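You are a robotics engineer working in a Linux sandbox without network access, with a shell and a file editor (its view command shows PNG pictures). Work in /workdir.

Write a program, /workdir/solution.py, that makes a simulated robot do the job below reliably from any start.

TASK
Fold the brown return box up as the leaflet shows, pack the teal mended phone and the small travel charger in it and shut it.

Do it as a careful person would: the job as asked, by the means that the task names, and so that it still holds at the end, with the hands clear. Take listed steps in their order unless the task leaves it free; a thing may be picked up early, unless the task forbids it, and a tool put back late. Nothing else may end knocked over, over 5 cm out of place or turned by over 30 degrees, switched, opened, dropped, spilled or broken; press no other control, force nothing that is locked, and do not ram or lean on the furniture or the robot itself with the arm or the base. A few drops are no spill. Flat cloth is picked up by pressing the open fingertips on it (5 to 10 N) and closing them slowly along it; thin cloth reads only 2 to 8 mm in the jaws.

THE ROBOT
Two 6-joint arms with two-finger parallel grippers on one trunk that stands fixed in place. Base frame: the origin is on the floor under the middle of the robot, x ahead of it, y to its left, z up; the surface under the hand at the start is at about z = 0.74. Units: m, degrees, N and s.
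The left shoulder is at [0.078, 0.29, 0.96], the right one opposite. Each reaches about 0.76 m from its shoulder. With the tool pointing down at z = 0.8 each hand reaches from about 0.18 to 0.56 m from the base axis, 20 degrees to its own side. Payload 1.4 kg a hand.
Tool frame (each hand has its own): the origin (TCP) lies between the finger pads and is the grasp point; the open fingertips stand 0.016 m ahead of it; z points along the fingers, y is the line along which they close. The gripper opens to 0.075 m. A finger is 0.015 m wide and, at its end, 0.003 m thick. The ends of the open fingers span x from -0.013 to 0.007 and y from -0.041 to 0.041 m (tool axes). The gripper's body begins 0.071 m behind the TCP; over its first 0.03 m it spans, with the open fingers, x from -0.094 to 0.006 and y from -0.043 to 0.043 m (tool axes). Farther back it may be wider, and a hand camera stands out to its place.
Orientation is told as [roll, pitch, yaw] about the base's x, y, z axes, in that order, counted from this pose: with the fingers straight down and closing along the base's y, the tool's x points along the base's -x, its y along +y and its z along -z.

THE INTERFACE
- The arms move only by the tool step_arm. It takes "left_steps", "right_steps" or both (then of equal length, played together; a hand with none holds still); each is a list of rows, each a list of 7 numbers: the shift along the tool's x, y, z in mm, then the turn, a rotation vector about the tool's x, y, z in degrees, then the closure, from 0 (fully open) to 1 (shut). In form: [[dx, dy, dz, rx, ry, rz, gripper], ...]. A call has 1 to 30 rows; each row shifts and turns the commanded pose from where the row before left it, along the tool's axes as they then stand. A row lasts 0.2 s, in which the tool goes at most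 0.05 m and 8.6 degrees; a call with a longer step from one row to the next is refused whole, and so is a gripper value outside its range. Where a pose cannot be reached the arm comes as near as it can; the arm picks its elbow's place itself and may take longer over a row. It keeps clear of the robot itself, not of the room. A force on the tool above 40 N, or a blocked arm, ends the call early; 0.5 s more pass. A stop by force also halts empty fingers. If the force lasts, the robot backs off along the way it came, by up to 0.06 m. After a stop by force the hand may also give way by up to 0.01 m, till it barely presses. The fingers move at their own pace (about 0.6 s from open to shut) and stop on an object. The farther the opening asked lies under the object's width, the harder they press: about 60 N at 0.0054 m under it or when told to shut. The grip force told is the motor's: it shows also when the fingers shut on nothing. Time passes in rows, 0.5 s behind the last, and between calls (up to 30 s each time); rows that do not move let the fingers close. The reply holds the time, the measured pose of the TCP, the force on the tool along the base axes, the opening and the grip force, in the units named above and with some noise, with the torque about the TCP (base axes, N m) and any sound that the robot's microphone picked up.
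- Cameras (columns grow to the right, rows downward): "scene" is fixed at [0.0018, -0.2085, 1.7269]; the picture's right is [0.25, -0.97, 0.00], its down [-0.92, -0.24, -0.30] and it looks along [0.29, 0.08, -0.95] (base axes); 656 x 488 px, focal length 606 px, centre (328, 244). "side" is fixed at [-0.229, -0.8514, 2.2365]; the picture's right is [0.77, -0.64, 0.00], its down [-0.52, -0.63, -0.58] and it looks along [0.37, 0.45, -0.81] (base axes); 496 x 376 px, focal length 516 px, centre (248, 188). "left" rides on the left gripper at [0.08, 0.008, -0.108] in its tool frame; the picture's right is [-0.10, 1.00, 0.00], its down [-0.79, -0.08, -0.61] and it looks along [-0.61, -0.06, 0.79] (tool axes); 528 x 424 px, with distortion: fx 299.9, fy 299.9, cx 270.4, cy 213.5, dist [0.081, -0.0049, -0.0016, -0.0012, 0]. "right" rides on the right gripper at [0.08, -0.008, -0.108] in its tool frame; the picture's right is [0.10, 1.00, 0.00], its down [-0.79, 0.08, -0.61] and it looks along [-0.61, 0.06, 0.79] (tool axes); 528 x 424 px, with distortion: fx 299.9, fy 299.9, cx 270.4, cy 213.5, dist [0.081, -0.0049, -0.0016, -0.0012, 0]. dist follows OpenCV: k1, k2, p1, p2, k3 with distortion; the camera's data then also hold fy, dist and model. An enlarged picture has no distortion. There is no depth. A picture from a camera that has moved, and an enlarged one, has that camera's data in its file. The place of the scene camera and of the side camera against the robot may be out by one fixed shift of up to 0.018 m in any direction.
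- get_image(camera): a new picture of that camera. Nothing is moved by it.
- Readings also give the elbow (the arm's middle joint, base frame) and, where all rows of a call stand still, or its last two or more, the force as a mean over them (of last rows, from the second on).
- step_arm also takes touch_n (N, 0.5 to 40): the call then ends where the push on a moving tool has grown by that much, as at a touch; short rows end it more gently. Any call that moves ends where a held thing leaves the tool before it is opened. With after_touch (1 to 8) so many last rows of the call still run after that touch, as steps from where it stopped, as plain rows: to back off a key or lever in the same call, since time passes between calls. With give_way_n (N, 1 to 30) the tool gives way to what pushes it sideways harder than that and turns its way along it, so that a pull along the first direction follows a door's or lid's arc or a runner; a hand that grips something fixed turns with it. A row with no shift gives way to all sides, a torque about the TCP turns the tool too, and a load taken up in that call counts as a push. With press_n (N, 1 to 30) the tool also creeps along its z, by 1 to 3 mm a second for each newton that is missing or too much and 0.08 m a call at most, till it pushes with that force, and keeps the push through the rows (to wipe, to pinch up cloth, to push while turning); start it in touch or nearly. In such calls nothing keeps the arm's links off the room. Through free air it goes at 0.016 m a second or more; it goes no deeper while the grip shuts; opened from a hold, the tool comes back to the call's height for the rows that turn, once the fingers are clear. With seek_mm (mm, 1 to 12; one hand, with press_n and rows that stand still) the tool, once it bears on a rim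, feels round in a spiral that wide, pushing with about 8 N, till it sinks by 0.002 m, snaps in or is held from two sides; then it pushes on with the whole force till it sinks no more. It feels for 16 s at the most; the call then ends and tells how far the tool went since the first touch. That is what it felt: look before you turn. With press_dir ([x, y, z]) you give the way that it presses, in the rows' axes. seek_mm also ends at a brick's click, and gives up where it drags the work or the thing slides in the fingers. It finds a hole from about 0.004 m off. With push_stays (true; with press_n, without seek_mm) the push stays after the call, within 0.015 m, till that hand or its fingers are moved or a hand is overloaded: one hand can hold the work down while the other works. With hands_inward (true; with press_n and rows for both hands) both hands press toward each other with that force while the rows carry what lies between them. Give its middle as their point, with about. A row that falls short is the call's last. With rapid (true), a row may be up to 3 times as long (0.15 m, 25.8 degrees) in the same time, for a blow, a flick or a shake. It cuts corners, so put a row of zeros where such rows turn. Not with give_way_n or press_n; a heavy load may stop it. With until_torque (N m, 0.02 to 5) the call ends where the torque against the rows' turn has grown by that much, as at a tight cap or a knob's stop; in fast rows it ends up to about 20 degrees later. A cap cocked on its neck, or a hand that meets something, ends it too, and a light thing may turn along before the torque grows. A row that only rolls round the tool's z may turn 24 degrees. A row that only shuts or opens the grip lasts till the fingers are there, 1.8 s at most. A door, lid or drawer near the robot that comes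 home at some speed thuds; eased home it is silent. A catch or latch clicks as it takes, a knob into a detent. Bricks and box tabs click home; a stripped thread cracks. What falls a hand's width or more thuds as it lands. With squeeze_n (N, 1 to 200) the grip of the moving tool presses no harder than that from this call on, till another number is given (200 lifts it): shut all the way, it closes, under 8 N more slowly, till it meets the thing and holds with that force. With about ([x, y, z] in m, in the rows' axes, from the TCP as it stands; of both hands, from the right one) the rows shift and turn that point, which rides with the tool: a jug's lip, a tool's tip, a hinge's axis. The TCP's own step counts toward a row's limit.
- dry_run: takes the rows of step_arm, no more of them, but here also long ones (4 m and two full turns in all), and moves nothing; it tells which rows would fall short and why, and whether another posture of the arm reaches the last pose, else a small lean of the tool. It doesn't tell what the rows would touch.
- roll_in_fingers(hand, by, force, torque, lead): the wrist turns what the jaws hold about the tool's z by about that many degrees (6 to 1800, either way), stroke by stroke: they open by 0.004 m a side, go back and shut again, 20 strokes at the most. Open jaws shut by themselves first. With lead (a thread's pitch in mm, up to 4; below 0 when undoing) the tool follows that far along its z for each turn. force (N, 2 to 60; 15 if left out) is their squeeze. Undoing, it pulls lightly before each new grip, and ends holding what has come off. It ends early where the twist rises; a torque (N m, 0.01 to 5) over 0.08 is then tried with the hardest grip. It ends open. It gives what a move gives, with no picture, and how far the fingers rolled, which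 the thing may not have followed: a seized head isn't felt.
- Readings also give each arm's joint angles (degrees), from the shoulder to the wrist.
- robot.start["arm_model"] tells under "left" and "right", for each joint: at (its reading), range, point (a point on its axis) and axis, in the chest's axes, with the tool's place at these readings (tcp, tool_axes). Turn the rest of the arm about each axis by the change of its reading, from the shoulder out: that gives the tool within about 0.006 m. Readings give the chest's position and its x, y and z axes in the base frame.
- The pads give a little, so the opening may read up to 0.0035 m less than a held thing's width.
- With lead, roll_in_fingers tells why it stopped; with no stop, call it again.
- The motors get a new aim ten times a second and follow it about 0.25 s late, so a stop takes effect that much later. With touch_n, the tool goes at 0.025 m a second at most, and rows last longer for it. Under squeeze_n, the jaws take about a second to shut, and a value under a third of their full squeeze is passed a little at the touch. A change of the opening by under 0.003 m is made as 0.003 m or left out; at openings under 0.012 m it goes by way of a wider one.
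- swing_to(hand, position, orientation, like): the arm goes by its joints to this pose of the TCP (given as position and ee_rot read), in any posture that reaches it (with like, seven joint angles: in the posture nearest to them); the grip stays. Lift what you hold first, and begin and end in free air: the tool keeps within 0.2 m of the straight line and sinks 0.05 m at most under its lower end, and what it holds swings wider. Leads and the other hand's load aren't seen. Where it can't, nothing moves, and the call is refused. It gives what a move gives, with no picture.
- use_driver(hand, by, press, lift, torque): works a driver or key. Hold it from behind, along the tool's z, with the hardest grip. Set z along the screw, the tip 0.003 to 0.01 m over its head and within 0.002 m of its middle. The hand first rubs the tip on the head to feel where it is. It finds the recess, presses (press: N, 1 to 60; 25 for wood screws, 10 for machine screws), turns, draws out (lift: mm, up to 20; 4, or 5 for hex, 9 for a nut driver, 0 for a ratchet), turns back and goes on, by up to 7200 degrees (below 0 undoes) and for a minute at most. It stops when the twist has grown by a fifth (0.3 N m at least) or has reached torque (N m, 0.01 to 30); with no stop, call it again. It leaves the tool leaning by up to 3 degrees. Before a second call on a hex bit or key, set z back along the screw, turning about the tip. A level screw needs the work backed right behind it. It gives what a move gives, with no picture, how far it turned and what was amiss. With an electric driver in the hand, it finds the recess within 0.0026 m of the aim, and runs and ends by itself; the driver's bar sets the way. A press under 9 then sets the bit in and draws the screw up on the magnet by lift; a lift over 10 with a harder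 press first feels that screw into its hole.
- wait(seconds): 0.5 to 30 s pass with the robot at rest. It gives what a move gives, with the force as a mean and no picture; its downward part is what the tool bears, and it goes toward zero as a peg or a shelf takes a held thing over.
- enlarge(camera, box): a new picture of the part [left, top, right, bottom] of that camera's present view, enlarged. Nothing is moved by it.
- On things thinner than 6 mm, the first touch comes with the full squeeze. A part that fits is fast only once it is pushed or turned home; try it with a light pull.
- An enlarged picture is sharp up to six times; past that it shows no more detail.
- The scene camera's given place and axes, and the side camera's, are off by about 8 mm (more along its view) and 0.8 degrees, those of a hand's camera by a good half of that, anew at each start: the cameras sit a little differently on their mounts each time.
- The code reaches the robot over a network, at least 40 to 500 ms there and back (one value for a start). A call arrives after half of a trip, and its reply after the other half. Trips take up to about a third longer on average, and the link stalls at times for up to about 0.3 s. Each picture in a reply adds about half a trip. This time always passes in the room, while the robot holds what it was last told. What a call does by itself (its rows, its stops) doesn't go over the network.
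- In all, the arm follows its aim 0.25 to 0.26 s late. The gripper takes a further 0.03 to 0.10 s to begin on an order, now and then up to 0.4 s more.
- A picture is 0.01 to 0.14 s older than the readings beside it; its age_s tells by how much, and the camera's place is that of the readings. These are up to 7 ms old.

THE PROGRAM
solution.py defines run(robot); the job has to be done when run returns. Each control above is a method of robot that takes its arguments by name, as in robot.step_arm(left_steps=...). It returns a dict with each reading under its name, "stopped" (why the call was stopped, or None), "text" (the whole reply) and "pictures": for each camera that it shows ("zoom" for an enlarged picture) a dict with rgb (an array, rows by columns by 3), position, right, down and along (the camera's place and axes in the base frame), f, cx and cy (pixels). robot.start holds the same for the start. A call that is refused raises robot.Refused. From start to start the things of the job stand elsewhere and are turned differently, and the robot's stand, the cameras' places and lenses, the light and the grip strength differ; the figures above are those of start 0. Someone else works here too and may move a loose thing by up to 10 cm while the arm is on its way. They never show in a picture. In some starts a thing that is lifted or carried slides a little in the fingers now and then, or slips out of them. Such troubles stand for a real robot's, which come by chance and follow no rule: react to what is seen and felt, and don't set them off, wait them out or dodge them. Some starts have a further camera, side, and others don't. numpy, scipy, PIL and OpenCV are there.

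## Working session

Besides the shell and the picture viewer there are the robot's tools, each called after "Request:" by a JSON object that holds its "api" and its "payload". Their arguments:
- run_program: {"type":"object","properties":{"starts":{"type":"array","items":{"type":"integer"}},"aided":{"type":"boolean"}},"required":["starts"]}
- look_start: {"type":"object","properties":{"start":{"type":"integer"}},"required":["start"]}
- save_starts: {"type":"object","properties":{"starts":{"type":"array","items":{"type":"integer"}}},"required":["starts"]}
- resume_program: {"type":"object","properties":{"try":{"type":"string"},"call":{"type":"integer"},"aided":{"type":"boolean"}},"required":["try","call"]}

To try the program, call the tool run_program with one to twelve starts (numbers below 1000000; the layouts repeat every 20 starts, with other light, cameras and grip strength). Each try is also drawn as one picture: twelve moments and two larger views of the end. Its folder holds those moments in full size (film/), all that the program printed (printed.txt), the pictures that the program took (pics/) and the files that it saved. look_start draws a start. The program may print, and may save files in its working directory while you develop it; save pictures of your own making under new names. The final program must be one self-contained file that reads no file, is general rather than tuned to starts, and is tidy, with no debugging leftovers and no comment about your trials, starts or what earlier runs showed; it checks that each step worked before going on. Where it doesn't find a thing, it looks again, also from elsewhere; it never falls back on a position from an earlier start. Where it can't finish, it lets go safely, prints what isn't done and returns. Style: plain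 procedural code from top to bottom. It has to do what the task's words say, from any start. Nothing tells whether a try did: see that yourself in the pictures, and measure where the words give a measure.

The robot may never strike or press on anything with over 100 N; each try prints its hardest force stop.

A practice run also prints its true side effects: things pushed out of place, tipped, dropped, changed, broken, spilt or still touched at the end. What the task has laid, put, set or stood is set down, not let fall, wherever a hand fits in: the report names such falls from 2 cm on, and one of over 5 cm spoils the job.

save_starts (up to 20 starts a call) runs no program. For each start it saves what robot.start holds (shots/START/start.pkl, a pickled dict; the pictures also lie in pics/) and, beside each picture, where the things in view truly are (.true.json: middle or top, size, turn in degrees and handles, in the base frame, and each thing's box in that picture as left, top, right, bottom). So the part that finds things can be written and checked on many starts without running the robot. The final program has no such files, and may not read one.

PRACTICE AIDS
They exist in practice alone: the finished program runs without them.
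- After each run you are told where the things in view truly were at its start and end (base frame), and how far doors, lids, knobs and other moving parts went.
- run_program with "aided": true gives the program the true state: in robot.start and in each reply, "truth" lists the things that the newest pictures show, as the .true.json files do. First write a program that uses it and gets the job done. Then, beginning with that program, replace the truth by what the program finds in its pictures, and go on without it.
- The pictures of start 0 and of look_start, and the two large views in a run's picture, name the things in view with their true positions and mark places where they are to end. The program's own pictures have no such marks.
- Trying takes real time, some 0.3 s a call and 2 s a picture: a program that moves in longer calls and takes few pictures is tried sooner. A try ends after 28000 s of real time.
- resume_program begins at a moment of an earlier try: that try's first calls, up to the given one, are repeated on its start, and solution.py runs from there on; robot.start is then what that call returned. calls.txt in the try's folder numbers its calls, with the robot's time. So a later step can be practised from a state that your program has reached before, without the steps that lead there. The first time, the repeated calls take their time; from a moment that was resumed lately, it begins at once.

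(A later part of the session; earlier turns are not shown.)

```bash
cd /workdir && head -n 14 runs/038_start6/printed.txt | cut -c1-170
```

```text
w46 [ -30.4 -120.7   36.6] [-0.4 -1.2  1. ] F [ 0.9 -1.1 -1.3] Rside 90, inner 27, front 46, Lfront ear 84, Rfront ear 86, Lside 66
w46 [ -30.1 -105.2   43.3] [-0.1 -0.1 -0.6] F [-1.6 -0.6 -1.7] Rside 90, inner 27, front 60, Lfront ear 84, Rfront ear 87, Lside 66
w46 [-30.  -86.7  50.7] [0.  2.1 1.8] F [-1.  -2.1  1. ] Rside 90, inner 32, top 3, Lfront ear 84, front 72, Rfront ear 88, Lside 66
w46 [-31.5 -72.8  47. ] [-1.5 -0.9 -2.5] F [-1.9 -2.7  2.2] Rside 90, top 4, inner 34, Lfront ear 86, front 83, Rfront ear 89, Lside 66
w46 [-31.2 -58.5  41.6] [-1.2 -3.  -4. ] F [-1.3 -3.4  3.2] top 8, Rside 90, inner 46, Lfront ear 95, front 91, Lside 66, Rfront ear 90
w46 [-30.6 -57.3  42. ] [-0.6 -1.9 -3.7] F [-1.2 -3.4  3.3] top 8, Rside 90, inner 47, Lfront ear 96, front 91, Lside 66, Rfront ear 90
w46 [-29.8 -54.3  39.4] [ 0.2 -2.7 -1.4] F [-0.4 -4.1  2.7] top 11, Rside 90, inner 54, Lfront ear 98, front 91, Lside 67, Rfront ear 93
w43 [-29.1 -53.1  38.2] [ 0.9 -3.8  2.2] F [-1.  -6.1  8.5] top 12, Rside 90, inner 61, Lfront ear 102, front 92, Rfront ear 115, Lside 68
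w37 [-28.6 -49.5  39.2] [ 1.4 -1.9  8.5] F [-1.6 -7.3 13.3] top 14, inner 65, Rside 90, Lfront ear 104, front 92, Rfront ear 126, Lside 70
w37 [-28.7 -49.2  37.5] [ 1.3 -1.5  6.8] F [-1.8 -9.8 15.1] top 14, inner 68, Rside 90, Lfront ear 106, front 93, Rfront ear 134, Lside 70
w36 [-29.1 -47.5  36. ] [0.9 0.1 5.3] F [ -2.2 -11.4  17.7] top 16, inner 69, Rside 90, Lfront ear 107, front 93, Rfront ear 149, Lside 72
w37 [-28.4 -45.9  34.8] [1.6 1.7 4.1] F [ -1.4 -10.7  19.4] top 17, inner 70, Rside 90, Lfront ear 108, front 93, Rfront ear 155, Lside 73
w33 [-28.3 -44.8  36.2] [ 1.7  3.4 10. ] F [ -3.5 -12.8  20.3] top 12, inner 79, Rside 90, Lfront ear 108, front 93, Rfront ear 156, Lside 74
w33 [-28.  -44.8  36.2] [2.  3.5 9.9] F [ -3.3 -11.   20.3] top 12, inner 80, Rside 90, Lfront ear 108, front 93, Rfront ear 156, Lside 74
```

```bash
cd /workdir && ls && cat mk.sh && wc -l src/* && cat src/a_core.py
```

```text
__pycache__
mk.sh
pics
runs
shots
solution.py
src
start0
w
#!/bin/bash
cd /workdir/src; if [ $# = 0 ]; then set a_core.py b_see.py c_box.py d_move.py f_fold.py dev.py e_cal.py x.py; fi; cat "$@" > ../solution.py; python3 -m py_compile ../solution.py
  334 src/a_core.py
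  352 src/b_see.py
   39 src/c_box.py
   89 src/d_move.py
  101 src/dev.py
   40 src/e_cal.py
  309 src/f_fold.py
   15 src/x.py
 1279 total
import cv2
import numpy as np
from scipy.optimize import least_squares
from scipy.spatial.transform import Rotation

HANDS = ("left", "right")
DEG = np.pi / 180
UP = np.array([0.0, 0.0, 1.0])
BOARD_Z = 0.746          # the top of the work board; the calibration ties both arms to this plane
CARD = 0.0028            # thickness of the card

S = {}                   # all that the program has learnt so far


class GiveUp(Exception):
    pass


# ---------------------------------------------------------------- poses

def rx(a):
    c, s = np.cos(a), np.sin(a)
    return np.array([[1, 0, 0], [0, c, -s], [0, s, c]])


def ry(a):
    c, s = np.cos(a), np.sin(a)
    return np.array([[c, 0, s], [0, 1, 0], [-s, 0, c]])


def rz(a):
    c, s = np.cos(a), np.sin(a)
    return np.array([[c, -s, 0], [s, c, 0], [0, 0, 1]])


def rot(v):
    return cv2.Rodrigues(np.asarray(v, float))[0]


def rotvec(R):
    return Rotation.from_matrix(R).as_rotvec()


def frame(R=np.eye(3), p=(0, 0, 0)):
    T = np.eye(4)
    T[:3, :3] = R
    T[:3, 3] = p
    return T


def inv(T):
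    return frame(T[:3, :3].T, -T[:3, :3].T @ T[:3, 3])


def nudge(x):
    return frame(rot(x[3:]), x[:3])


def carry(T, X):
    return np.asarray(X) @ T[:3, :3].T + T[:3, 3]


def shifted(T, d):
    return frame(T[:3, :3], T[:3, 3] + d)


def unit(v):
    return np.asarray(v, float) / np.linalg.norm(v)


def norm(v):
    return float(np.linalg.norm(v))


def wrap(a):
    return (a + np.pi) % (2 * np.pi) - np.pi


def yaw_of(T):
    return np.arctan2(T[1, 0], T[0, 0])


def between(A, B, t):
    return frame(A[:3, :3] @ rot(t * rotvec(A[:3, :3].T @ B[:3, :3])), A[:3, 3] + t * (B[:3, 3] - A[:3, 3]))


def tool(fingers, camera_side):
    """Tool axes with the fingers along one direction and the hand camera toward another."""
    z = unit(fingers)
    x = unit(np.asarray(camera_side, float) - z * (z @ camera_side))
    return np.stack([x, np.cross(z, x), z], 1)


def toward(heading):
    return np.array([np.cos(heading * DEG), np.sin(heading * DEG), 0.0])


def leaning(heading, tilt, camera_heading):
    """Tool axes of a hand whose top leans toward one heading and whose camera stands toward another (degrees)."""
    return rot(np.cross(UP, toward(heading)) * tilt * DEG) @ tool(-UP, toward(camera_heading))


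# ---------------------------------------------------------------- the arms

ARM_FOOT = {"left": np.array([0.06, 0.3, 0.96]), "right": np.array([0.06, -0.3, 0.96])}
SHOULDER, UPPER_ARM, FOREARM, FOREARM_BEND, WRIST = 0.02, 0.264, 0.2522, 13.76 * DEG, 0.074
TCP = np.array([0.044, 0, 0.1663])                       # from the wrist's middle, tool axes
TIP = frame(p=(0, 0, 0.016))                             # the fingertips, from the TCP
POINT_DOWN = np.diag([-1.0, 1.0, -1.0])
LOWEST = np.array([-120, -30, 22, -86, -84, -115]) * DEG
HIGHEST = np.array([120, 110, 165, 86, 84, 115]) * DEG
STIFFNESS = np.array([80, 80, 80, 10, 10, 10.0])         # N m / rad
FRICTION = np.array([0.35, 1.2, 0.85, 0.7, 0.7, 0.6]) * DEG   # how far a joint trails its aim
BACKLASH = np.array([0.18, 0.07, 0.05, 0.0, 0.07, 0.1]) * DEG


def links(hand, q):
    """Shoulder, elbow, the wrist's two joints and the TCP's pose at the joint angles q."""
    A = rz(q[0])
    shoulder = ARM_FOOT[hand] + A[:, 0] * SHOULDER
    elbow = shoulder + A @ ry(q[1])[:, 2] * UPPER_ARM
    pitch = elbow + A @ ry(q[1] + q[2] - FOREARM_BEND)[:, 2] * FOREARM
    B = A @ ry(q[1] + q[2] + q[3])
    wrist = pitch + B[:, 2] * WRIST
    R = B @ rx(q[4]) @ rz(q[5])
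    return shoulder, elbow, pitch, wrist, frame(R, wrist + R @ TCP)


def forward(hand, q):
    return links(hand, q)[4]


def inverse(hand, T):
    W = T[:3, 3] - T[:3, :3] @ TCP - ARM_FOOT[hand]
    turn = np.arctan2(W[1], W[0])
    W, R = rz(-turn) @ W, rz(-turn) @ T[:3, :3]
    pitch = np.arctan2(R[0, 2], R[2, 2]) % (2 * np.pi)
    M = ry(-pitch) @ R
    x, z = W[0] - SHOULDER - WRIST * np.sin(pitch), W[2] - WRIST * np.cos(pitch)
    bend = np.arccos(np.clip((x * x + z * z - UPPER_ARM ** 2 - FOREARM ** 2) / (2 * UPPER_ARM * FOREARM), -1, 1))
    lift = np.arctan2(x, z) - np.arctan2(FOREARM * np.sin(bend), UPPER_ARM + FOREARM * np.cos(bend))
    bend += FOREARM_BEND
    return np.array([turn, lift, bend, pitch - lift - bend, np.arctan2(-M[1, 2], M[2, 2]), np.arctan2(-M[0, 1], M[0, 0])])


def foot_error(hand, fix):
    foot = frame(p=ARM_FOOT[hand])
    return foot @ nudge(fix[6:12]) @ inv(foot)


def true_tip(hand, q, side=0.0, fix=None):
    """Where the fingertips truly are at these motor angles; side tells where each joint sits in its play."""
    fix = S[hand]["fix"] if fix is None else fix
    return foot_error(hand, fix) @ forward(hand, q + fix[:6] - BACKLASH * side) @ TIP


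def joints_for(hand, T):
    fix = S[hand]["fix"]
    return inverse(hand, inv(foot_error(hand, fix)) @ T @ inv(TIP)) - fix[:6]


def slack(hand, T):
    """How far, in degrees, the nearest joint stays from its end at this pose."""
    q = joints_for(hand, T)
    return min((q - LOWEST).min(), (HIGHEST - q).min()) / DEG


def play_side(hand):
    return np.tanh((S[hand]["aim"] - S[hand]["q"]) / (0.2 * DEG))


def tip(hand):
    return true_tip(hand, S[hand]["q"], play_side(hand))


def give(hand, q, force, point=None):
    """How far the soft joints give when the hand pushes with this force at this point (the fingertips if None)."""
    T = true_tip(hand, q)
    own = np.zeros(3) if point is None else carry(inv(T), point)
    return np.array([carry(true_tip(hand, q + e * 1e-5), own) - carry(T, own) for e in np.eye(6)]) @ force / 1e-5 / STIFFNESS


def read_pose(reply, hand):
    R = Rotation.from_euler("xyz", reply[hand + "_ee_rot"], degrees=True).as_matrix() @ POINT_DOWN
    return frame(R, reply[hand + "_position"])


def note(reply):
    S["reply"] = reply
    for hand in HANDS:
        S[hand]["q"] = inverse(hand, read_pose(reply, hand))
        S[hand]["width"] = reply[hand + "_width"]
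        if any(key.startswith(hand + " hand out of reach") for key in reply):
            S[hand]["astray"] = True


def swing(hand, T):
    """A free move to an absolute pose, after which the arm's aim is known exactly."""
    q = joints_for(hand, T)
    pose = forward(hand, q)
    angles = Rotation.from_matrix(pose[:3, :3] @ POINT_DOWN).as_euler("xyz", degrees=True)
    note(S["robot"].swing_to(hand=hand, position=pose[:3, 3].tolist(), orientation=angles.tolist()))
    S[hand].update(aim=q, goal=T, astray=False, load=np.zeros(6))


def send(aims, grips=None, **options):
    """Play lists of joint aims, one row each, or more where a row would be too long."""
    count = max(len(a) for a in aims.values())
    rows = {hand: [] for hand in aims}
    for i in range(count):
        ends = {hand: a[min(i, len(a) - 1)] for hand, a in aims.items()}
        steps = [inv(forward(hand, S[hand]["aim"])) @ forward(hand, q) for hand, q in ends.items()]
        parts = int(max(max(norm(D[:3, 3]) / 0.045, norm(rotvec(D[:3, :3])) / (7.8 * DEG)) for D in steps)) + 1
        for hand, q in ends.items():
            if grips and hand in grips:
                S[hand]["grip"] = grips[hand][min(i, len(grips[hand]) - 1)]
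            poses = [forward(hand, a) for a in np.linspace(S[hand]["aim"], q, parts + 1)]
            for A, B in zip(poses, poses[1:]):
                D = inv(A) @ B
                rows[hand].append([*(D[:3, 3] * 1000).tolist(), *(rotvec(D[:3, :3]) / DEG).tolist(), float(S[hand]["grip"])])
            S[hand]["aim"] = q
    for i in range(0, len(next(iter(rows.values()))), 30):
        reply = S["robot"].step_arm(**{hand + "_steps": r[i:i + 30] for hand, r in rows.items()}, **options)
        note(reply)
        if reply["stopped"] or any(S[hand]["astray"] for hand in aims):
            raise GiveUp(str((reply["stopped"], {k: v for k, v in reply.items() if "out of reach" in k})))


def aims_along(hand, poses, pushes=None):
    """Joint aims that lead the soft, rubbing joints through these poses; pushes lists (force, point) pairs for each."""
    arm = S[hand]
    side = np.clip((arm["aim"] - arm["q"] - arm["load"]) / FRICTION, -1, 1)
    last, aims = arm["q"], []
    for i, T in enumerate(poses):
        q = joints_for(hand, T)
        arm["load"] = sum((give(hand, q, *p) for p in (pushes[i] if pushes else ())), np.zeros(6))
        side = np.clip(side + (q - last) / (0.12 * DEG), -1, 1)
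        aims.append(np.clip(q + (FRICTION + BACKLASH) * side + arm["load"], LOWEST - DEG, HIGHEST + DEG))
        last = q
    arm["goal"] = poses[-1]
    return aims


def line(A, B, pace=0.02):
    turn = norm(rotvec(A[:3, :3].T @ B[:3, :3]))
    n = int(max(norm(B[:3, 3] - A[:3, 3]) / pace, turn / (7 * DEG))) + 1
    return [between(A, B, (i + 1) / n) for i in range(n)]


def route(hand, stations, pace=0.02):
    poses, last = [], tip(hand)
    for T in stations:
        poses += line(last, T, pace)
        last = T
    return poses


def follow(hand, poses, pushes=None, grip=None, rest=0, **options):
    aims = aims_along(hand, poses, pushes)
    send({hand: aims + aims[-1:] * rest}, None if grip is None else {hand: np.atleast_1d(grip)}, **options)


def track(hand, poses, pushes, piece=3, most=7.0, grips=None, behind=1.0):
    """Follow a path against a load: after every few rows, what the joints lag behind is added to their aims.
    Where the fingertips are farther behind than is allowed, the path waits for them."""
    arm = S[hand]
    aims, extra = aims_along(hand, poses, pushes), np.zeros(6)
    limit = np.abs([give(hand, arm["q"], most * e) for e in np.eye(3)]).max(0)
    for i in range(0, len(poses), piece):
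        part = aims[i:i + piece]
        T = poses[i + len(part) - 1]
        for gain in (0.7, 1, 1, 1, 1):
            send({hand: [a + extra for a in part]}, None if grips is None else {hand: grips[i:i + piece][-len(part):]})
            extra = np.clip(extra + gain * (joints_for(hand, T) + BACKLASH * play_side(hand) - arm["q"]), -limit, limit)
            if S.get("trace"): trace(hand, T)
            if norm(tip(hand)[:3, 3] - T[:3, 3]) < behind:
                break
            part = part[-1:]
    arm["load"] = arm["load"] + extra


def ease_off(hand, poses):
    """Follow these poses while the push that the hand has built up fades away."""
    load = S[hand]["load"]
    aims = aims_along(hand, poses)
    send({hand: [a + load * share for a, share in zip(aims, np.linspace(1, 0, len(aims) + 1)[1:])]})


def settle(hand, T=None, within=0.0012, tries=3):
    """Correct the aim until the fingertips rest at T."""
    arm = S[hand]
    T = arm["goal"] = arm["goal"] if T is None else T
    for _ in range(tries):
        if norm(tip(hand)[:3, 3] - T[:3, 3]) < within:
            return True
        if norm(tip(hand)[:3, 3] - T[:3, 3]) > 0.014:
            raise GiveUp(f"something is in the way of the {hand} hand")
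        error = joints_for(hand, T) + BACKLASH * play_side(hand) - arm["q"]
        lead = (arm["aim"] - arm["q"] - arm["load"]) * np.sign(error)
        lead = np.sign(error) * np.maximum(lead, 0.75 * FRICTION)
        off = np.abs(error) > np.array([0.06, 0.07, 0.08, 0.15, 0.15, 0.5]) * DEG
        rest = 0.5 * (arm["aim"] - arm["q"] - arm["load"])
        send({hand: [arm["q"] + arm["load"] + np.where(off, lead + error, rest)]})
    return norm(tip(hand)[:3, 3] - T[:3, 3]) < within


def go(hand, *stations, pace=0.03, grip=None, within=None):
    follow(hand, route(hand, stations, pace), grip=grip, rest=3 if within else 0)
    if within:
        settle(hand, within=within)


def push(hand, force, rows=3):
    """Push with the fingertips from where they are."""
    arm = S[hand]
    load = give(hand, arm["q"], force)
    aim = arm["q"] + load + FRICTION * np.clip(load / (0.5 * DEG), -1, 1)
    arm["load"] = load
    send({hand: list(np.linspace(arm["aim"], aim, rows + 1)[1:])})


def set_grip(hand, closure, rows=3, **options):
    send({hand: [S[hand]["aim"]] * rows}, {hand: [closure]}, **options)


def begin(robot):
    S.clear()
    S["robot"] = robot
    for hand in HANDS:
        S[hand] = dict(fix=FIX_GUESS.copy(), grip=0.0, astray=False, load=np.zeros(6), views=[], apexes=[])
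    note(robot.start)
    for hand in HANDS:
        S[hand]["aim"] = S[hand]["q"]
        S[hand]["mount"] = inv(read_pose(robot.start, hand) @ TIP) @ camera_frame(robot.start["pictures"][hand])
```

```bash
cd /workdir && cat src/c_box.py src/d_move.py
```

```text
# ---------------------------------------------------------------- the folding box

# Each panel's parent, the middle of its crease (mm) and the way in which it lies from there.
CREASES = {"front": ("base", (0, -61.6), (0, -1)), "top": ("front", (0, -100.7), (0, -1)), "inner": ("top", (0, -107.7), (0, -1)),
           "back": ("base", (0, 61.6), (0, 1)), "lid": ("back", (0, 100.5), (0, 1)), "flap": ("lid", (0, 213.6), (0, 1))}
SIDES = {"left": -1, "right": 1}
for side, s in SIDES.items():
    CREASES[side + " side"] = ("base", (s * 81.5, 0), (s, 0))
    CREASES[side + " front ear"] = (side + " side", (s * 101.9, -58.1), (0, -1))
    CREASES[side + " back ear"] = (side + " side", (s * 101.9, 58.1), (0, 1))
    CREASES[side + " wing"] = ("lid", (s * 77, 160), (s, 0))


def flat_crease(name):
    _, middle, way = CREASES[name]
    return frame(rz(np.arctan2(way[1], way[0])), (middle[0] / 1000, middle[1] / 1000, 0))


def placed(name, box=None, angles=None):
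    """The move that takes a panel from the flat blank's axes to where it is in the room."""
    box, angles = S["box"] if box is None else box, S["angles"] if angles is None else angles
    if name == "base":
        return box
    return crease(name, box, angles) @ frame(ry(-angles[name] * DEG)) @ inv(flat_crease(name))


def crease(name, box=None, angles=None):
    """A crease's frame: x where its panel would lie unfolded, y along it, z toward the inside of the box."""
    return placed(CREASES[name][0], box, angles) @ flat_crease(name)


def spot(u, v, z=0.0):
    return carry(S["box"], np.array([u, v, z]) / 1000)


def heading(v):
    return np.arctan2(v[1], v[0]) / DEG


# ---------------------------------------------------------------- ways of touching

def finger_corners(depth):
    """Corners of the shut fingers, from their end back to this depth (m)."""
    return np.vstack([corners((-6 - 0.9 * d, 6), (-2.3 - 0.18 * d, 2.3 + 0.18 * d), (-d,)) for d in (0, depth * 1000)])


def touching(R, point, way, depth=0.0):
    """The pose in which the shut fingers, coming along this way, just reach the plane through the point."""
    return frame(R, point - way * ((finger_corners(depth) @ R.T @ way).max() - 0.0007))


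def drawn_back(T, distance):
    return T @ frame(p=(0, 0, -distance))


def least_slack(hand, poses):
    return min(slack(hand, T) for T in poses)


def best_of(hand, plans, enough=6):
    """The first of these lists of poses that keeps the joints well off their ends, else the one that comes nearest."""
    plans = list(plans)
    slacks = [min(least_slack(hand, poses), enough) for poses in plans]
    if max(slacks) < -1:
        raise GiveUp(f"the {hand} hand cannot reach its work")
    return plans[int(np.argmax(slacks))]


def travel(hand, *stations, grip=None):
    """Go through free air; the wrist turns joint by joint, so that it stays within its range."""
    poses, last = [], tip(hand)
    for T in stations:
        a, b = joints_for(hand, last), joints_for(hand, T)
        n = int(max(np.abs(b - a).max() / (7 * DEG), norm(T[:3, 3] - last[:3, 3]) / 0.035)) + 1
        for t in np.arange(1, n + 1) / n:
            P = true_tip(hand, a + t * (b - a))
            poses.append(shifted(P, UP * max(0, last[2, 3] + t * (T[2, 3] - last[2, 3]) - P[2, 3])))
        last = T
    follow(hand, poses, grip=grip)


def above(T, height):
    return shifted(T, UP * max(0, BOARD_Z + height - T[2, 3]))


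def come_to(hand, T, grip, height=0.09, within=0.0015):
    """Rise, cross over and come down on T."""
    go(hand, above(tip(hand), height))
    travel(hand, above(T, height), grip=grip)
    go(hand, T, pace=0.02, within=within)


def withdraw(hand, grip=None):
    go(hand, above(tip(hand), 0.12))
    travel(hand, park(hand), grip=grip)


def pin(hand, point, leans, force=18):
    """Hold the card down at this point with the shut fingers."""
    poses = best_of(hand, ([shifted(touching(R, point, -UP), UP * z) for z in (0.008, 0, 0.07)] for R in leans))
    come_to(hand, poses[0], 1.0, 0.07, 0.002)
    forces = np.r_[0, 0, 0, np.linspace(2, force, 6)]
    way = [between(poses[0], poses[1], min(1, (i + 1) / 3)) for i in range(len(forces))]
    follow(hand, way, [[(-UP * f, None)] for f in forces], rest=2)


def unpin(hand):
    T = tip(hand)
    ease_off(hand, [shifted(T, UP * z) for z in (0.001, 0.001, 0.002, 0.003)])
    go(hand, shifted(T, UP * 0.02), pace=0.01)


def arc(H, R, angles, radii, along=0.0, depth=0.0):
    """Poses of the shut fingers against a panel's outer face as it turns about the crease H, and the face's normals."""
    poses, normals = [], []
    for angle, radius in zip(angles, np.broadcast_to(radii, len(angles))):
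        P = H @ frame(ry(-angle * DEG))
        poses.append(touching(R, carry(P, (radius, along, -CARD / 2)), P[:3, 2], depth))
        normals.append(P[:3, 2])
    return poses, normals


def leans_of(hand, way, tilts):
    """Tool axes that lean toward this heading with the fingers closing that way, or turned a little from it."""
    return [leaning(way + off, tilt, way + off + (90 if hand == "left" else -90))
            for tilt in tilts for off in (0, -15, 15, -28)]
```

```bash
cd /workdir && cat src/f_fold.py
```

```text
# ---------------------------------------------------------------- the steps of the leaflet

def slide_path(start, end, about):
    """Box poses from one to the other, turning about a point of the box."""
    turn = wrap(yaw_of(end) - yaw_of(start))
    a, b = carry(start, about), carry(end, about)
    n = int(max(abs(turn) / (4 * DEG), norm(b - a) / 0.008)) + 1
    return [frame(rz(yaw_of(start) + t * turn), a + t * (b - a)) @ frame(p=-np.asarray(about)) for t in np.linspace(0, 1, n + 1)]


def side_at_edge():
    return "left" if S["box"][1, 0] < 0 else "right"


def first_station():
    """Where the flat blank lies along the board's left edge with one side jutting over it."""
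    lid_away = (S["edge"][:3, 0] @ S["box"][:3, 1]) > 0
    return station(-90, 0.37, 0.094) if lid_away else station(90, 0.4, 0.094)


def drag_by_slot(goal):
    """Put one fingertip into a slot and draw the flat blank along by it."""
    width, play = 0.05, 8.5 * DEG
    inward = -np.sign(goal[:3, 0] @ S["edge"][:3, 1])
    before = goal @ frame(p=(-inward * 0.03, 0, 0))
    way = slide_path(S["box"], before, (0, 0.04, 0))
    share = np.r_[np.linspace(0, 1, len(way)), np.ones(6)]
    way += [between(before, goal, t) for t in np.linspace(0, 1, 7)[1:]]

    def plan(slot, camera, roll):
        R = tool((0, np.sin(roll), -np.cos(roll)), (camera, 0, 0))
        hold = frame(R, np.sign(roll) * np.array([0, np.cos(roll), np.sin(roll)]) * (width / 2 + 0.0012))
        seek = [(-0.049, 0.006)] + [(-0.049, z) for z in (0.003, 0.0005, -0.001)] + [(v, -0.002) for v in np.arange(-0.0505, -0.061, -0.0015)]
        seek += [(-0.058, -0.0035), (-0.0556, -0.004)]
        return [S["box"] @ frame(p=(slot, v, z)) @ hold for v, z in seek] + [
            B @ frame(rz(-inward * play * t), (slot + inward * 0.0123 * t, -0.0556, -0.004)) @ hold for B, t in zip(way, share)]

    poses = best_of("left", (plan(inward * s * 0.045, camera, roll * DEG) for roll in (8, -8, 15, -15, 22, -22) for s in (1, -1) for camera in (1, -1)))
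    come_to("left", poses[0], closure(width), within=0.001)
    follow("left", poses[1:], rest=2)
    go("left", above(tip("left"), 0.03), pace=0.008)
    withdraw("left")


def fold_up(hand, name, R, along=0.0):
    """From under its edge, turn a side up and well past upright, since it springs back."""
    angles = np.r_[np.arange(10, 147, 4), 146]
    H = crease(name)
    poses, normals = arc(H, R, angles, 0.0305, along)
    pushes = [[(n * 5 - H[:3, 0] * np.interp(a, (20, 50), (1.5, 0)), None)] for a, n in zip(angles, normals)]
    track(hand, poses, pushes)
    peek(name + " peak", hand)
    ease_off(hand, poses[-5:15:-1])
    go(hand, drawn_back(tip(hand), 0.05), pace=0.008)
    peek("done", hand)


def raise_first_side():
    name = side_at_edge() + " side"
    H = crease(name)
    out = heading(H[:3, 0])
    pin("right", carry(H, (-0.07, 0, CARD / 2)), leans_of("right", out + 180, (40, 48, 55)))
    R = leaning(out, 50, out + 90)
    table = [touching(R, carry(H, (r, 0, -CARD / 2 - 0.006)), -UP) for r in (0.054, 0.048, 0.042, 0.037, 0.033, 0.031)]
    come_to("left", shifted(table[0], UP * 0.004), 1.0)
    follow("left", [shifted(table[0], UP * 0.001)] + table, [[(-UP * 0.5 - H[:3, 0] * f, None)] for f in (0, 0, 0.5, 1, 1, 2, 2)], rest=1)
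    peek("under", "left")
    fold_up("left", name, R)
    unpin("right")
    for hand in HANDS:
        withdraw(hand)


def side_holds(name, along):
    """Ways for the left hand to hold a standing side by its faces, in the box's axes."""
    point = carry(placed(name, np.eye(4)), (np.sign(CREASES[name][2][0]) * 0.1035, along, 0))
    for lean in (max(S["angles"][name], 72), 84):
        for camera in (1, -1):
            yield frame(tool(-(flat_crease(name) @ frame(ry(-lean * DEG)))[:3, 0], (0, camera, 0)), point)


def slide_box(goal, holds, width=0.03):
    """Take the box by a standing wall and slide it toward the goal, as far as one hold allows."""
    way = slide_path(S["box"], goal, (0, 0, 0))
    best = (0, None)
    for hold in holds:
        slacks = np.minimum.accumulate([slack("left", T) for T in [drawn_back(way[0] @ hold, 0.04)] + [B @ hold for B in way]])
        count = (slacks[1:] > 3).sum()
        if count > best[0]:
            best = (count, hold)
    if best[0] < 2:
        raise GiveUp("the left hand cannot take hold of the box")
    poses = [B @ best[1] for B in way[:best[0]]]
    come_to("left", drawn_back(poses[0], 0.035), closure(width))
    go("left", poses[0], pace=0.012, within=0.0015)
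    set_grip("left", 1.0, rows=5, squeeze_n=25)
    follow("left", poses[1:], rest=2)
    set_grip("left", closure(width - 0.005), rows=3, squeeze_n=200)
    go("left", drawn_back(tip("left"), 0.04), pace=0.012)
    withdraw("left")


def bring_box(goal, within=0.008, turn=4):
    for _ in range(5):
        off = inv(goal) @ S["box"]
        if norm(off[:2, 3]) < within and abs(yaw_of(off)) < turn * DEG:
            return
        slide_box(goal, [hold for side in SIDES if S["angles"][side + " side"] > 45 for hold in side_holds(side + " side", 0.0)])
        observe("slid")


def station(yaw, x, inside):
    """A pose of the box by the board's left edge: its turn from the edge, its x, and how far in its middle lies."""
    return shifted(S["edge"] @ frame(rz(yaw * DEG), (x - 0.4, -inside, 0)), UP * CARD / 2)


def tip_up(point, R):
    """Press what juts over the board's edge down to the table, so that the blank's other end rises."""
    T = touching(R, point, -UP)
    come_to("left", shifted(T, UP * 0.005), 1.0)
    follow("left", [shifted(T, -UP * z) for z in (-0.002, 0, 0.002, 0.004, 0.006, 0.007)], [[(-UP * f, None)] for f in (0, 0, 1, 2, 3, 4)], rest=2)


def slip_under(name, R, radius):
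    """With the panel's edge held up, bring the right hand's fingertips under it and set them on the board."""
    H = crease(name)
    way = [touching(R, carry(H, (r, 0, -CARD / 2 + z)), -UP) for r, z in ((radius + 0.03, 0.004), (radius, 0.003), (radius, -0.001))]
    come_to("right", way[0], 1.0)
    go("right", way[1], pace=0.006)
    follow("right", [way[2]] * 2, [[(-UP * f, None)] for f in (2, 4)], rest=1)


def raise_second_side():
    first = side_at_edge() + " side"
    name = "left side" if first == "right side" else "right side"
    H = crease(name)
    out = heading(H[:3, 0])
    tip_up(carry(crease(first), (-0.009, 0, CARD / 2)), leaning(out + 180, 5, out - 90))
    peek("tipped", "left")
    R = leaning(out, 50, out - 90)
    slip_under(name, R, 0.031)
    peek("under", "right")
    unpin("left")
    pin("left", carry(H, (-0.075, 0, CARD / 2)), leans_of("left", out + 180, (25, 35)))
    peek("pinned", "left", "right")
    fold_up("right", name, R)
    unpin("left")
    for hand in HANDS:
        withdraw(hand)


def fold_ear(side, end):
    """Sweep an ear round into the box, well past its place."""
    name = f"{side} {end} ear"
    angles = np.r_[np.arange(-16, 159, 6), 158, 158, 158]
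    out, back = crease(side + " side")[:3, 0], S["box"][:3, 1]

    def plan(lean, turn):
        R = rot(np.cross(UP, out) * lean * DEG) @ leaning(heading(back), 20, heading(back) + turn)
        poses, normals = [], []
        for angle in angles:
            H = crease(name, angles={**S["angles"], side + " side": np.interp(angle, (0, 40), (S["angles"][side + " side"], 82))})
            sense = np.sign(H[2, 1])
            pose, normal = arc(H, R, [angle], 0.032, sense * 0.001, 0.015)
            poses, normals = poses + pose, normals + normal
        S["normals"] = normals
        return poses

    poses = best_of("left", (plan(lean, turn) for lean in (10, 0, -8) for turn in (0, 20)))
    come_to("left", poses[0], 1.0, 0.075)
    pushes = [[(n * np.interp(a, (-5, 15), (0, 1.5)), None)] for a, n in zip(angles, S["normals"])]
    track("left", poses, pushes, most=3)
    peek(name + " peak", "left")
    ease_off("left", poses[-4:14:-1])
    go("left", above(tip("left"), 0.06), pace=0.01)


def fold_ears():
    out = heading(-S["box"][:3, 1])
    for end, v in (("back", -30), ("front", -125)):
        pin("right", spot(0, v, 1.4), leans_of("right", out, (48, 55)), 20)
        for side in SIDES:
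            fold_ear(side, end)
            peek("done", "left")
        unpin("right")
    for hand in HANDS:
        withdraw(hand)


def far_side():
    return "right side" if S["box"][0, 0] > 0 else "left side"


def side_hold(name, angle, lean=35, along=0.027):
    """The left hand's pose when it holds a side at this angle, leaning toward the lid."""
    P = crease(name) @ frame(ry(-angle * DEG))
    back = S["box"][:3, 1]
    fingers = -P[:3, 0] * np.cos(lean * DEG) - back * np.sin(lean * DEG)
    return frame(tool(fingers, back), P[:3, 3] + P[:3, 0] * 0.019 + back * along)


def hold_upright(name, leans):
    """Take a side between the left hand's fingers and hold it upright."""
    angles = np.linspace(max(S["angles"][name], 74), 91, 5)
    poses = best_of("left", ([drawn_back(side_hold(name, angles[0], lean), 0.04)] + [side_hold(name, a, lean) for a in angles] for lean in leans))
    come_to("left", poses[0], closure(0.03))
    go("left", poses[1], pace=0.012, within=0.0015)
    set_grip("left", 1.0, rows=5, squeeze_n=40)
    follow("left", poses[2:], rest=2)
    settle("left")
    S["held"] = poses[-1]


def let_go():
    """Take the load off the left hand, open it and draw it back."""
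    ease_off("left", [tip("left")] * 3)
    set_grip("left", closure(0.026))
    go("left", drawn_back(tip("left"), 0.045), pace=0.012)


def on_inner_wall(front, top, inner, radius):
    """A point (v, z in mm) of the inner wall at these crease angles, and the normal of the wall's inner face."""
    angles = np.cumsum([front, top, inner]) * DEG
    point = np.array([-61.6, 0]) + np.array([39.1, 7, radius]) @ np.c_[-np.cos(angles), np.sin(angles)]
    return point, np.array([np.sin(angles[2]), np.cos(angles[2])])


def at_front(point, lean, offset=0.0):
    """The right hand's pose, leaning outward, with the spot between its fingertips offset (mm) from this point."""
    out = heading(-S["box"][:3, 1])
    R = rot(np.cross(UP, toward(out)) * lean * DEG) @ leaning(out - 90, S["aside"], out - 90)
    across = S["box"][:3, :3] @ (0, np.cos(lean * DEG), np.sin(lean * DEG))
    return frame(R, spot(-30 * np.sign(S["box"][0, 0]), *point) + across * offset / 1000)


def in_section(vector):
    return S["box"][:3, :3] @ (0, *vector)


def lift_by_side(pitch):
    """With the left hand on a side, tilt the box so that its front (pitch below 0) or its lid comes off the board."""
    pivot = frame(S["box"][:3, :3], spot(0, -150 * np.sign(pitch)))
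    go("left", pivot @ frame(rx(pitch * DEG)) @ inv(pivot) @ S["held"], pace=0.005, within=0.002)


def bear_down(force=12):
    way = line(tip("left"), S["held"], 0.005)
    follow("left", way + way[-1:] * 4, [[(-UP * f, None)] for f in np.r_[np.zeros(len(way)), np.arange(1, 5) * force / 4]], rest=1)


def crease_inner_wall():
    """Lift the front wall by the inner wall, held between the right hand's fingers, and bend their crease."""
    S["aside"] = 15
    while S["aside"] < 30 and slack("right", at_front((-53, 20), 0)) < 18:
        S["aside"] += 7.5
    lift_by_side(-5)
    low = 2 + 5 * np.sin(S["aside"] * DEG)
    come_to("right", at_front((-172, low + 3), 52, 25), closure(0.05))
    go("right", at_front((-134, low + 1), 52, 25), pace=0.006)
    peek("under", "right")
    bear_down()
    point, normal = on_inner_wall(38, 0, 0, 17)
    way = line(tip("right"), at_front(point, 52), 0.005)
    follow("right", way, [[(in_section(normal) * 2, None)]] * len(way))
    peek("open", "right")
    set_grip("right", 1.0, rows=5, squeeze_n=200)
    peek("pinched", "right")
    states = np.linspace((38, 0, 0), (10, 12, 68), 15)
    poses = [at_front(on_inner_wall(*state, 17)[0], 90 - sum(state)) for state in states]
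    track("right", poses, [[(-UP * f, None)] for f in np.interp(np.arange(15), (0, 4), (0, 3.5))], most=4)
    states = np.linspace((10, 12, 68), (86, 0, 4), 13)[1:]
    poses = [at_front(on_inner_wall(*state, 17)[0], 90 - sum(state)) for state in states]
    follow("right", poses, [[(in_section((np.sin(f * DEG), np.cos(f * DEG))) * np.interp(f, (10, 35, 86), (-2, 3, 5)), None)] for f in states[:, 0]])
    peek("carried", "right")
    ease_off("right", poses[-2:5:-1])
    set_grip("right", closure(0.046))
    go("right", drawn_back(tip("right"), 0.035), pace=0.012)
    peek("creased", "right")


def roll_front():
    """Push the front wall up against the side's edge, and roll the inner wall over the ears between the open fingers."""
    states = np.vstack([np.linspace((34, 0, 25), (91, 8, 44), 15), np.linspace((91, 8, 44), (91, 18, 68), 7)[1:],
                        np.linspace((91, 18, 68), (90, 80, 76), 13)[1:]])
    poses, pushes, grips = [], [], []
    for state in states:
        turn = sum(state) - 90
        point, normal = on_inner_wall(*state, np.interp(turn, (0, 90, 155), (23, 27, 24)))
        point = point - normal * 1.4
        gap = point - (np.interp(turn, (80, 110), (-68, -63)), min(point[1] - 2, np.interp(turn, (55, 110), (27, 21))))
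        lean, width = (np.arctan2(gap[1], gap[0]) / DEG, norm(gap)) if turn > 53 else (48, 45)
        poses.append(at_front(point, lean, -width / 2))
        force = normal * np.interp(turn, (-10, 52, 86), (0, 3.5, 7))
        pushes.append([(in_section((force[0] if turn < 90 else np.interp(turn, (120, 160), (0, 3)), force[1])), None)])
        grips.append(closure(width / 1000))
    go("right", drawn_back(poses[0], 0.045), drawn_back(poses[0], 0.02), pace=0.012, grip=grips[0])
    go("right", poses[0], pace=0.008, within=0.002)
    track("right", poses, pushes, grips=grips, most=6, behind=0.005)
    ckpt("down")
    T = at_front((-58.1, 20), 2)
    follow("right", [T] * 4, [[(in_section((2, -2)), None)]] * 4, grip=1.0, rest=2, squeeze_n=30)
    tell("squeezed", "right"); trace("right", T)
    let_go()
    withdraw("left")
    trace("right", T)
    push("right", -UP * 15)
    trace("right", T)
```

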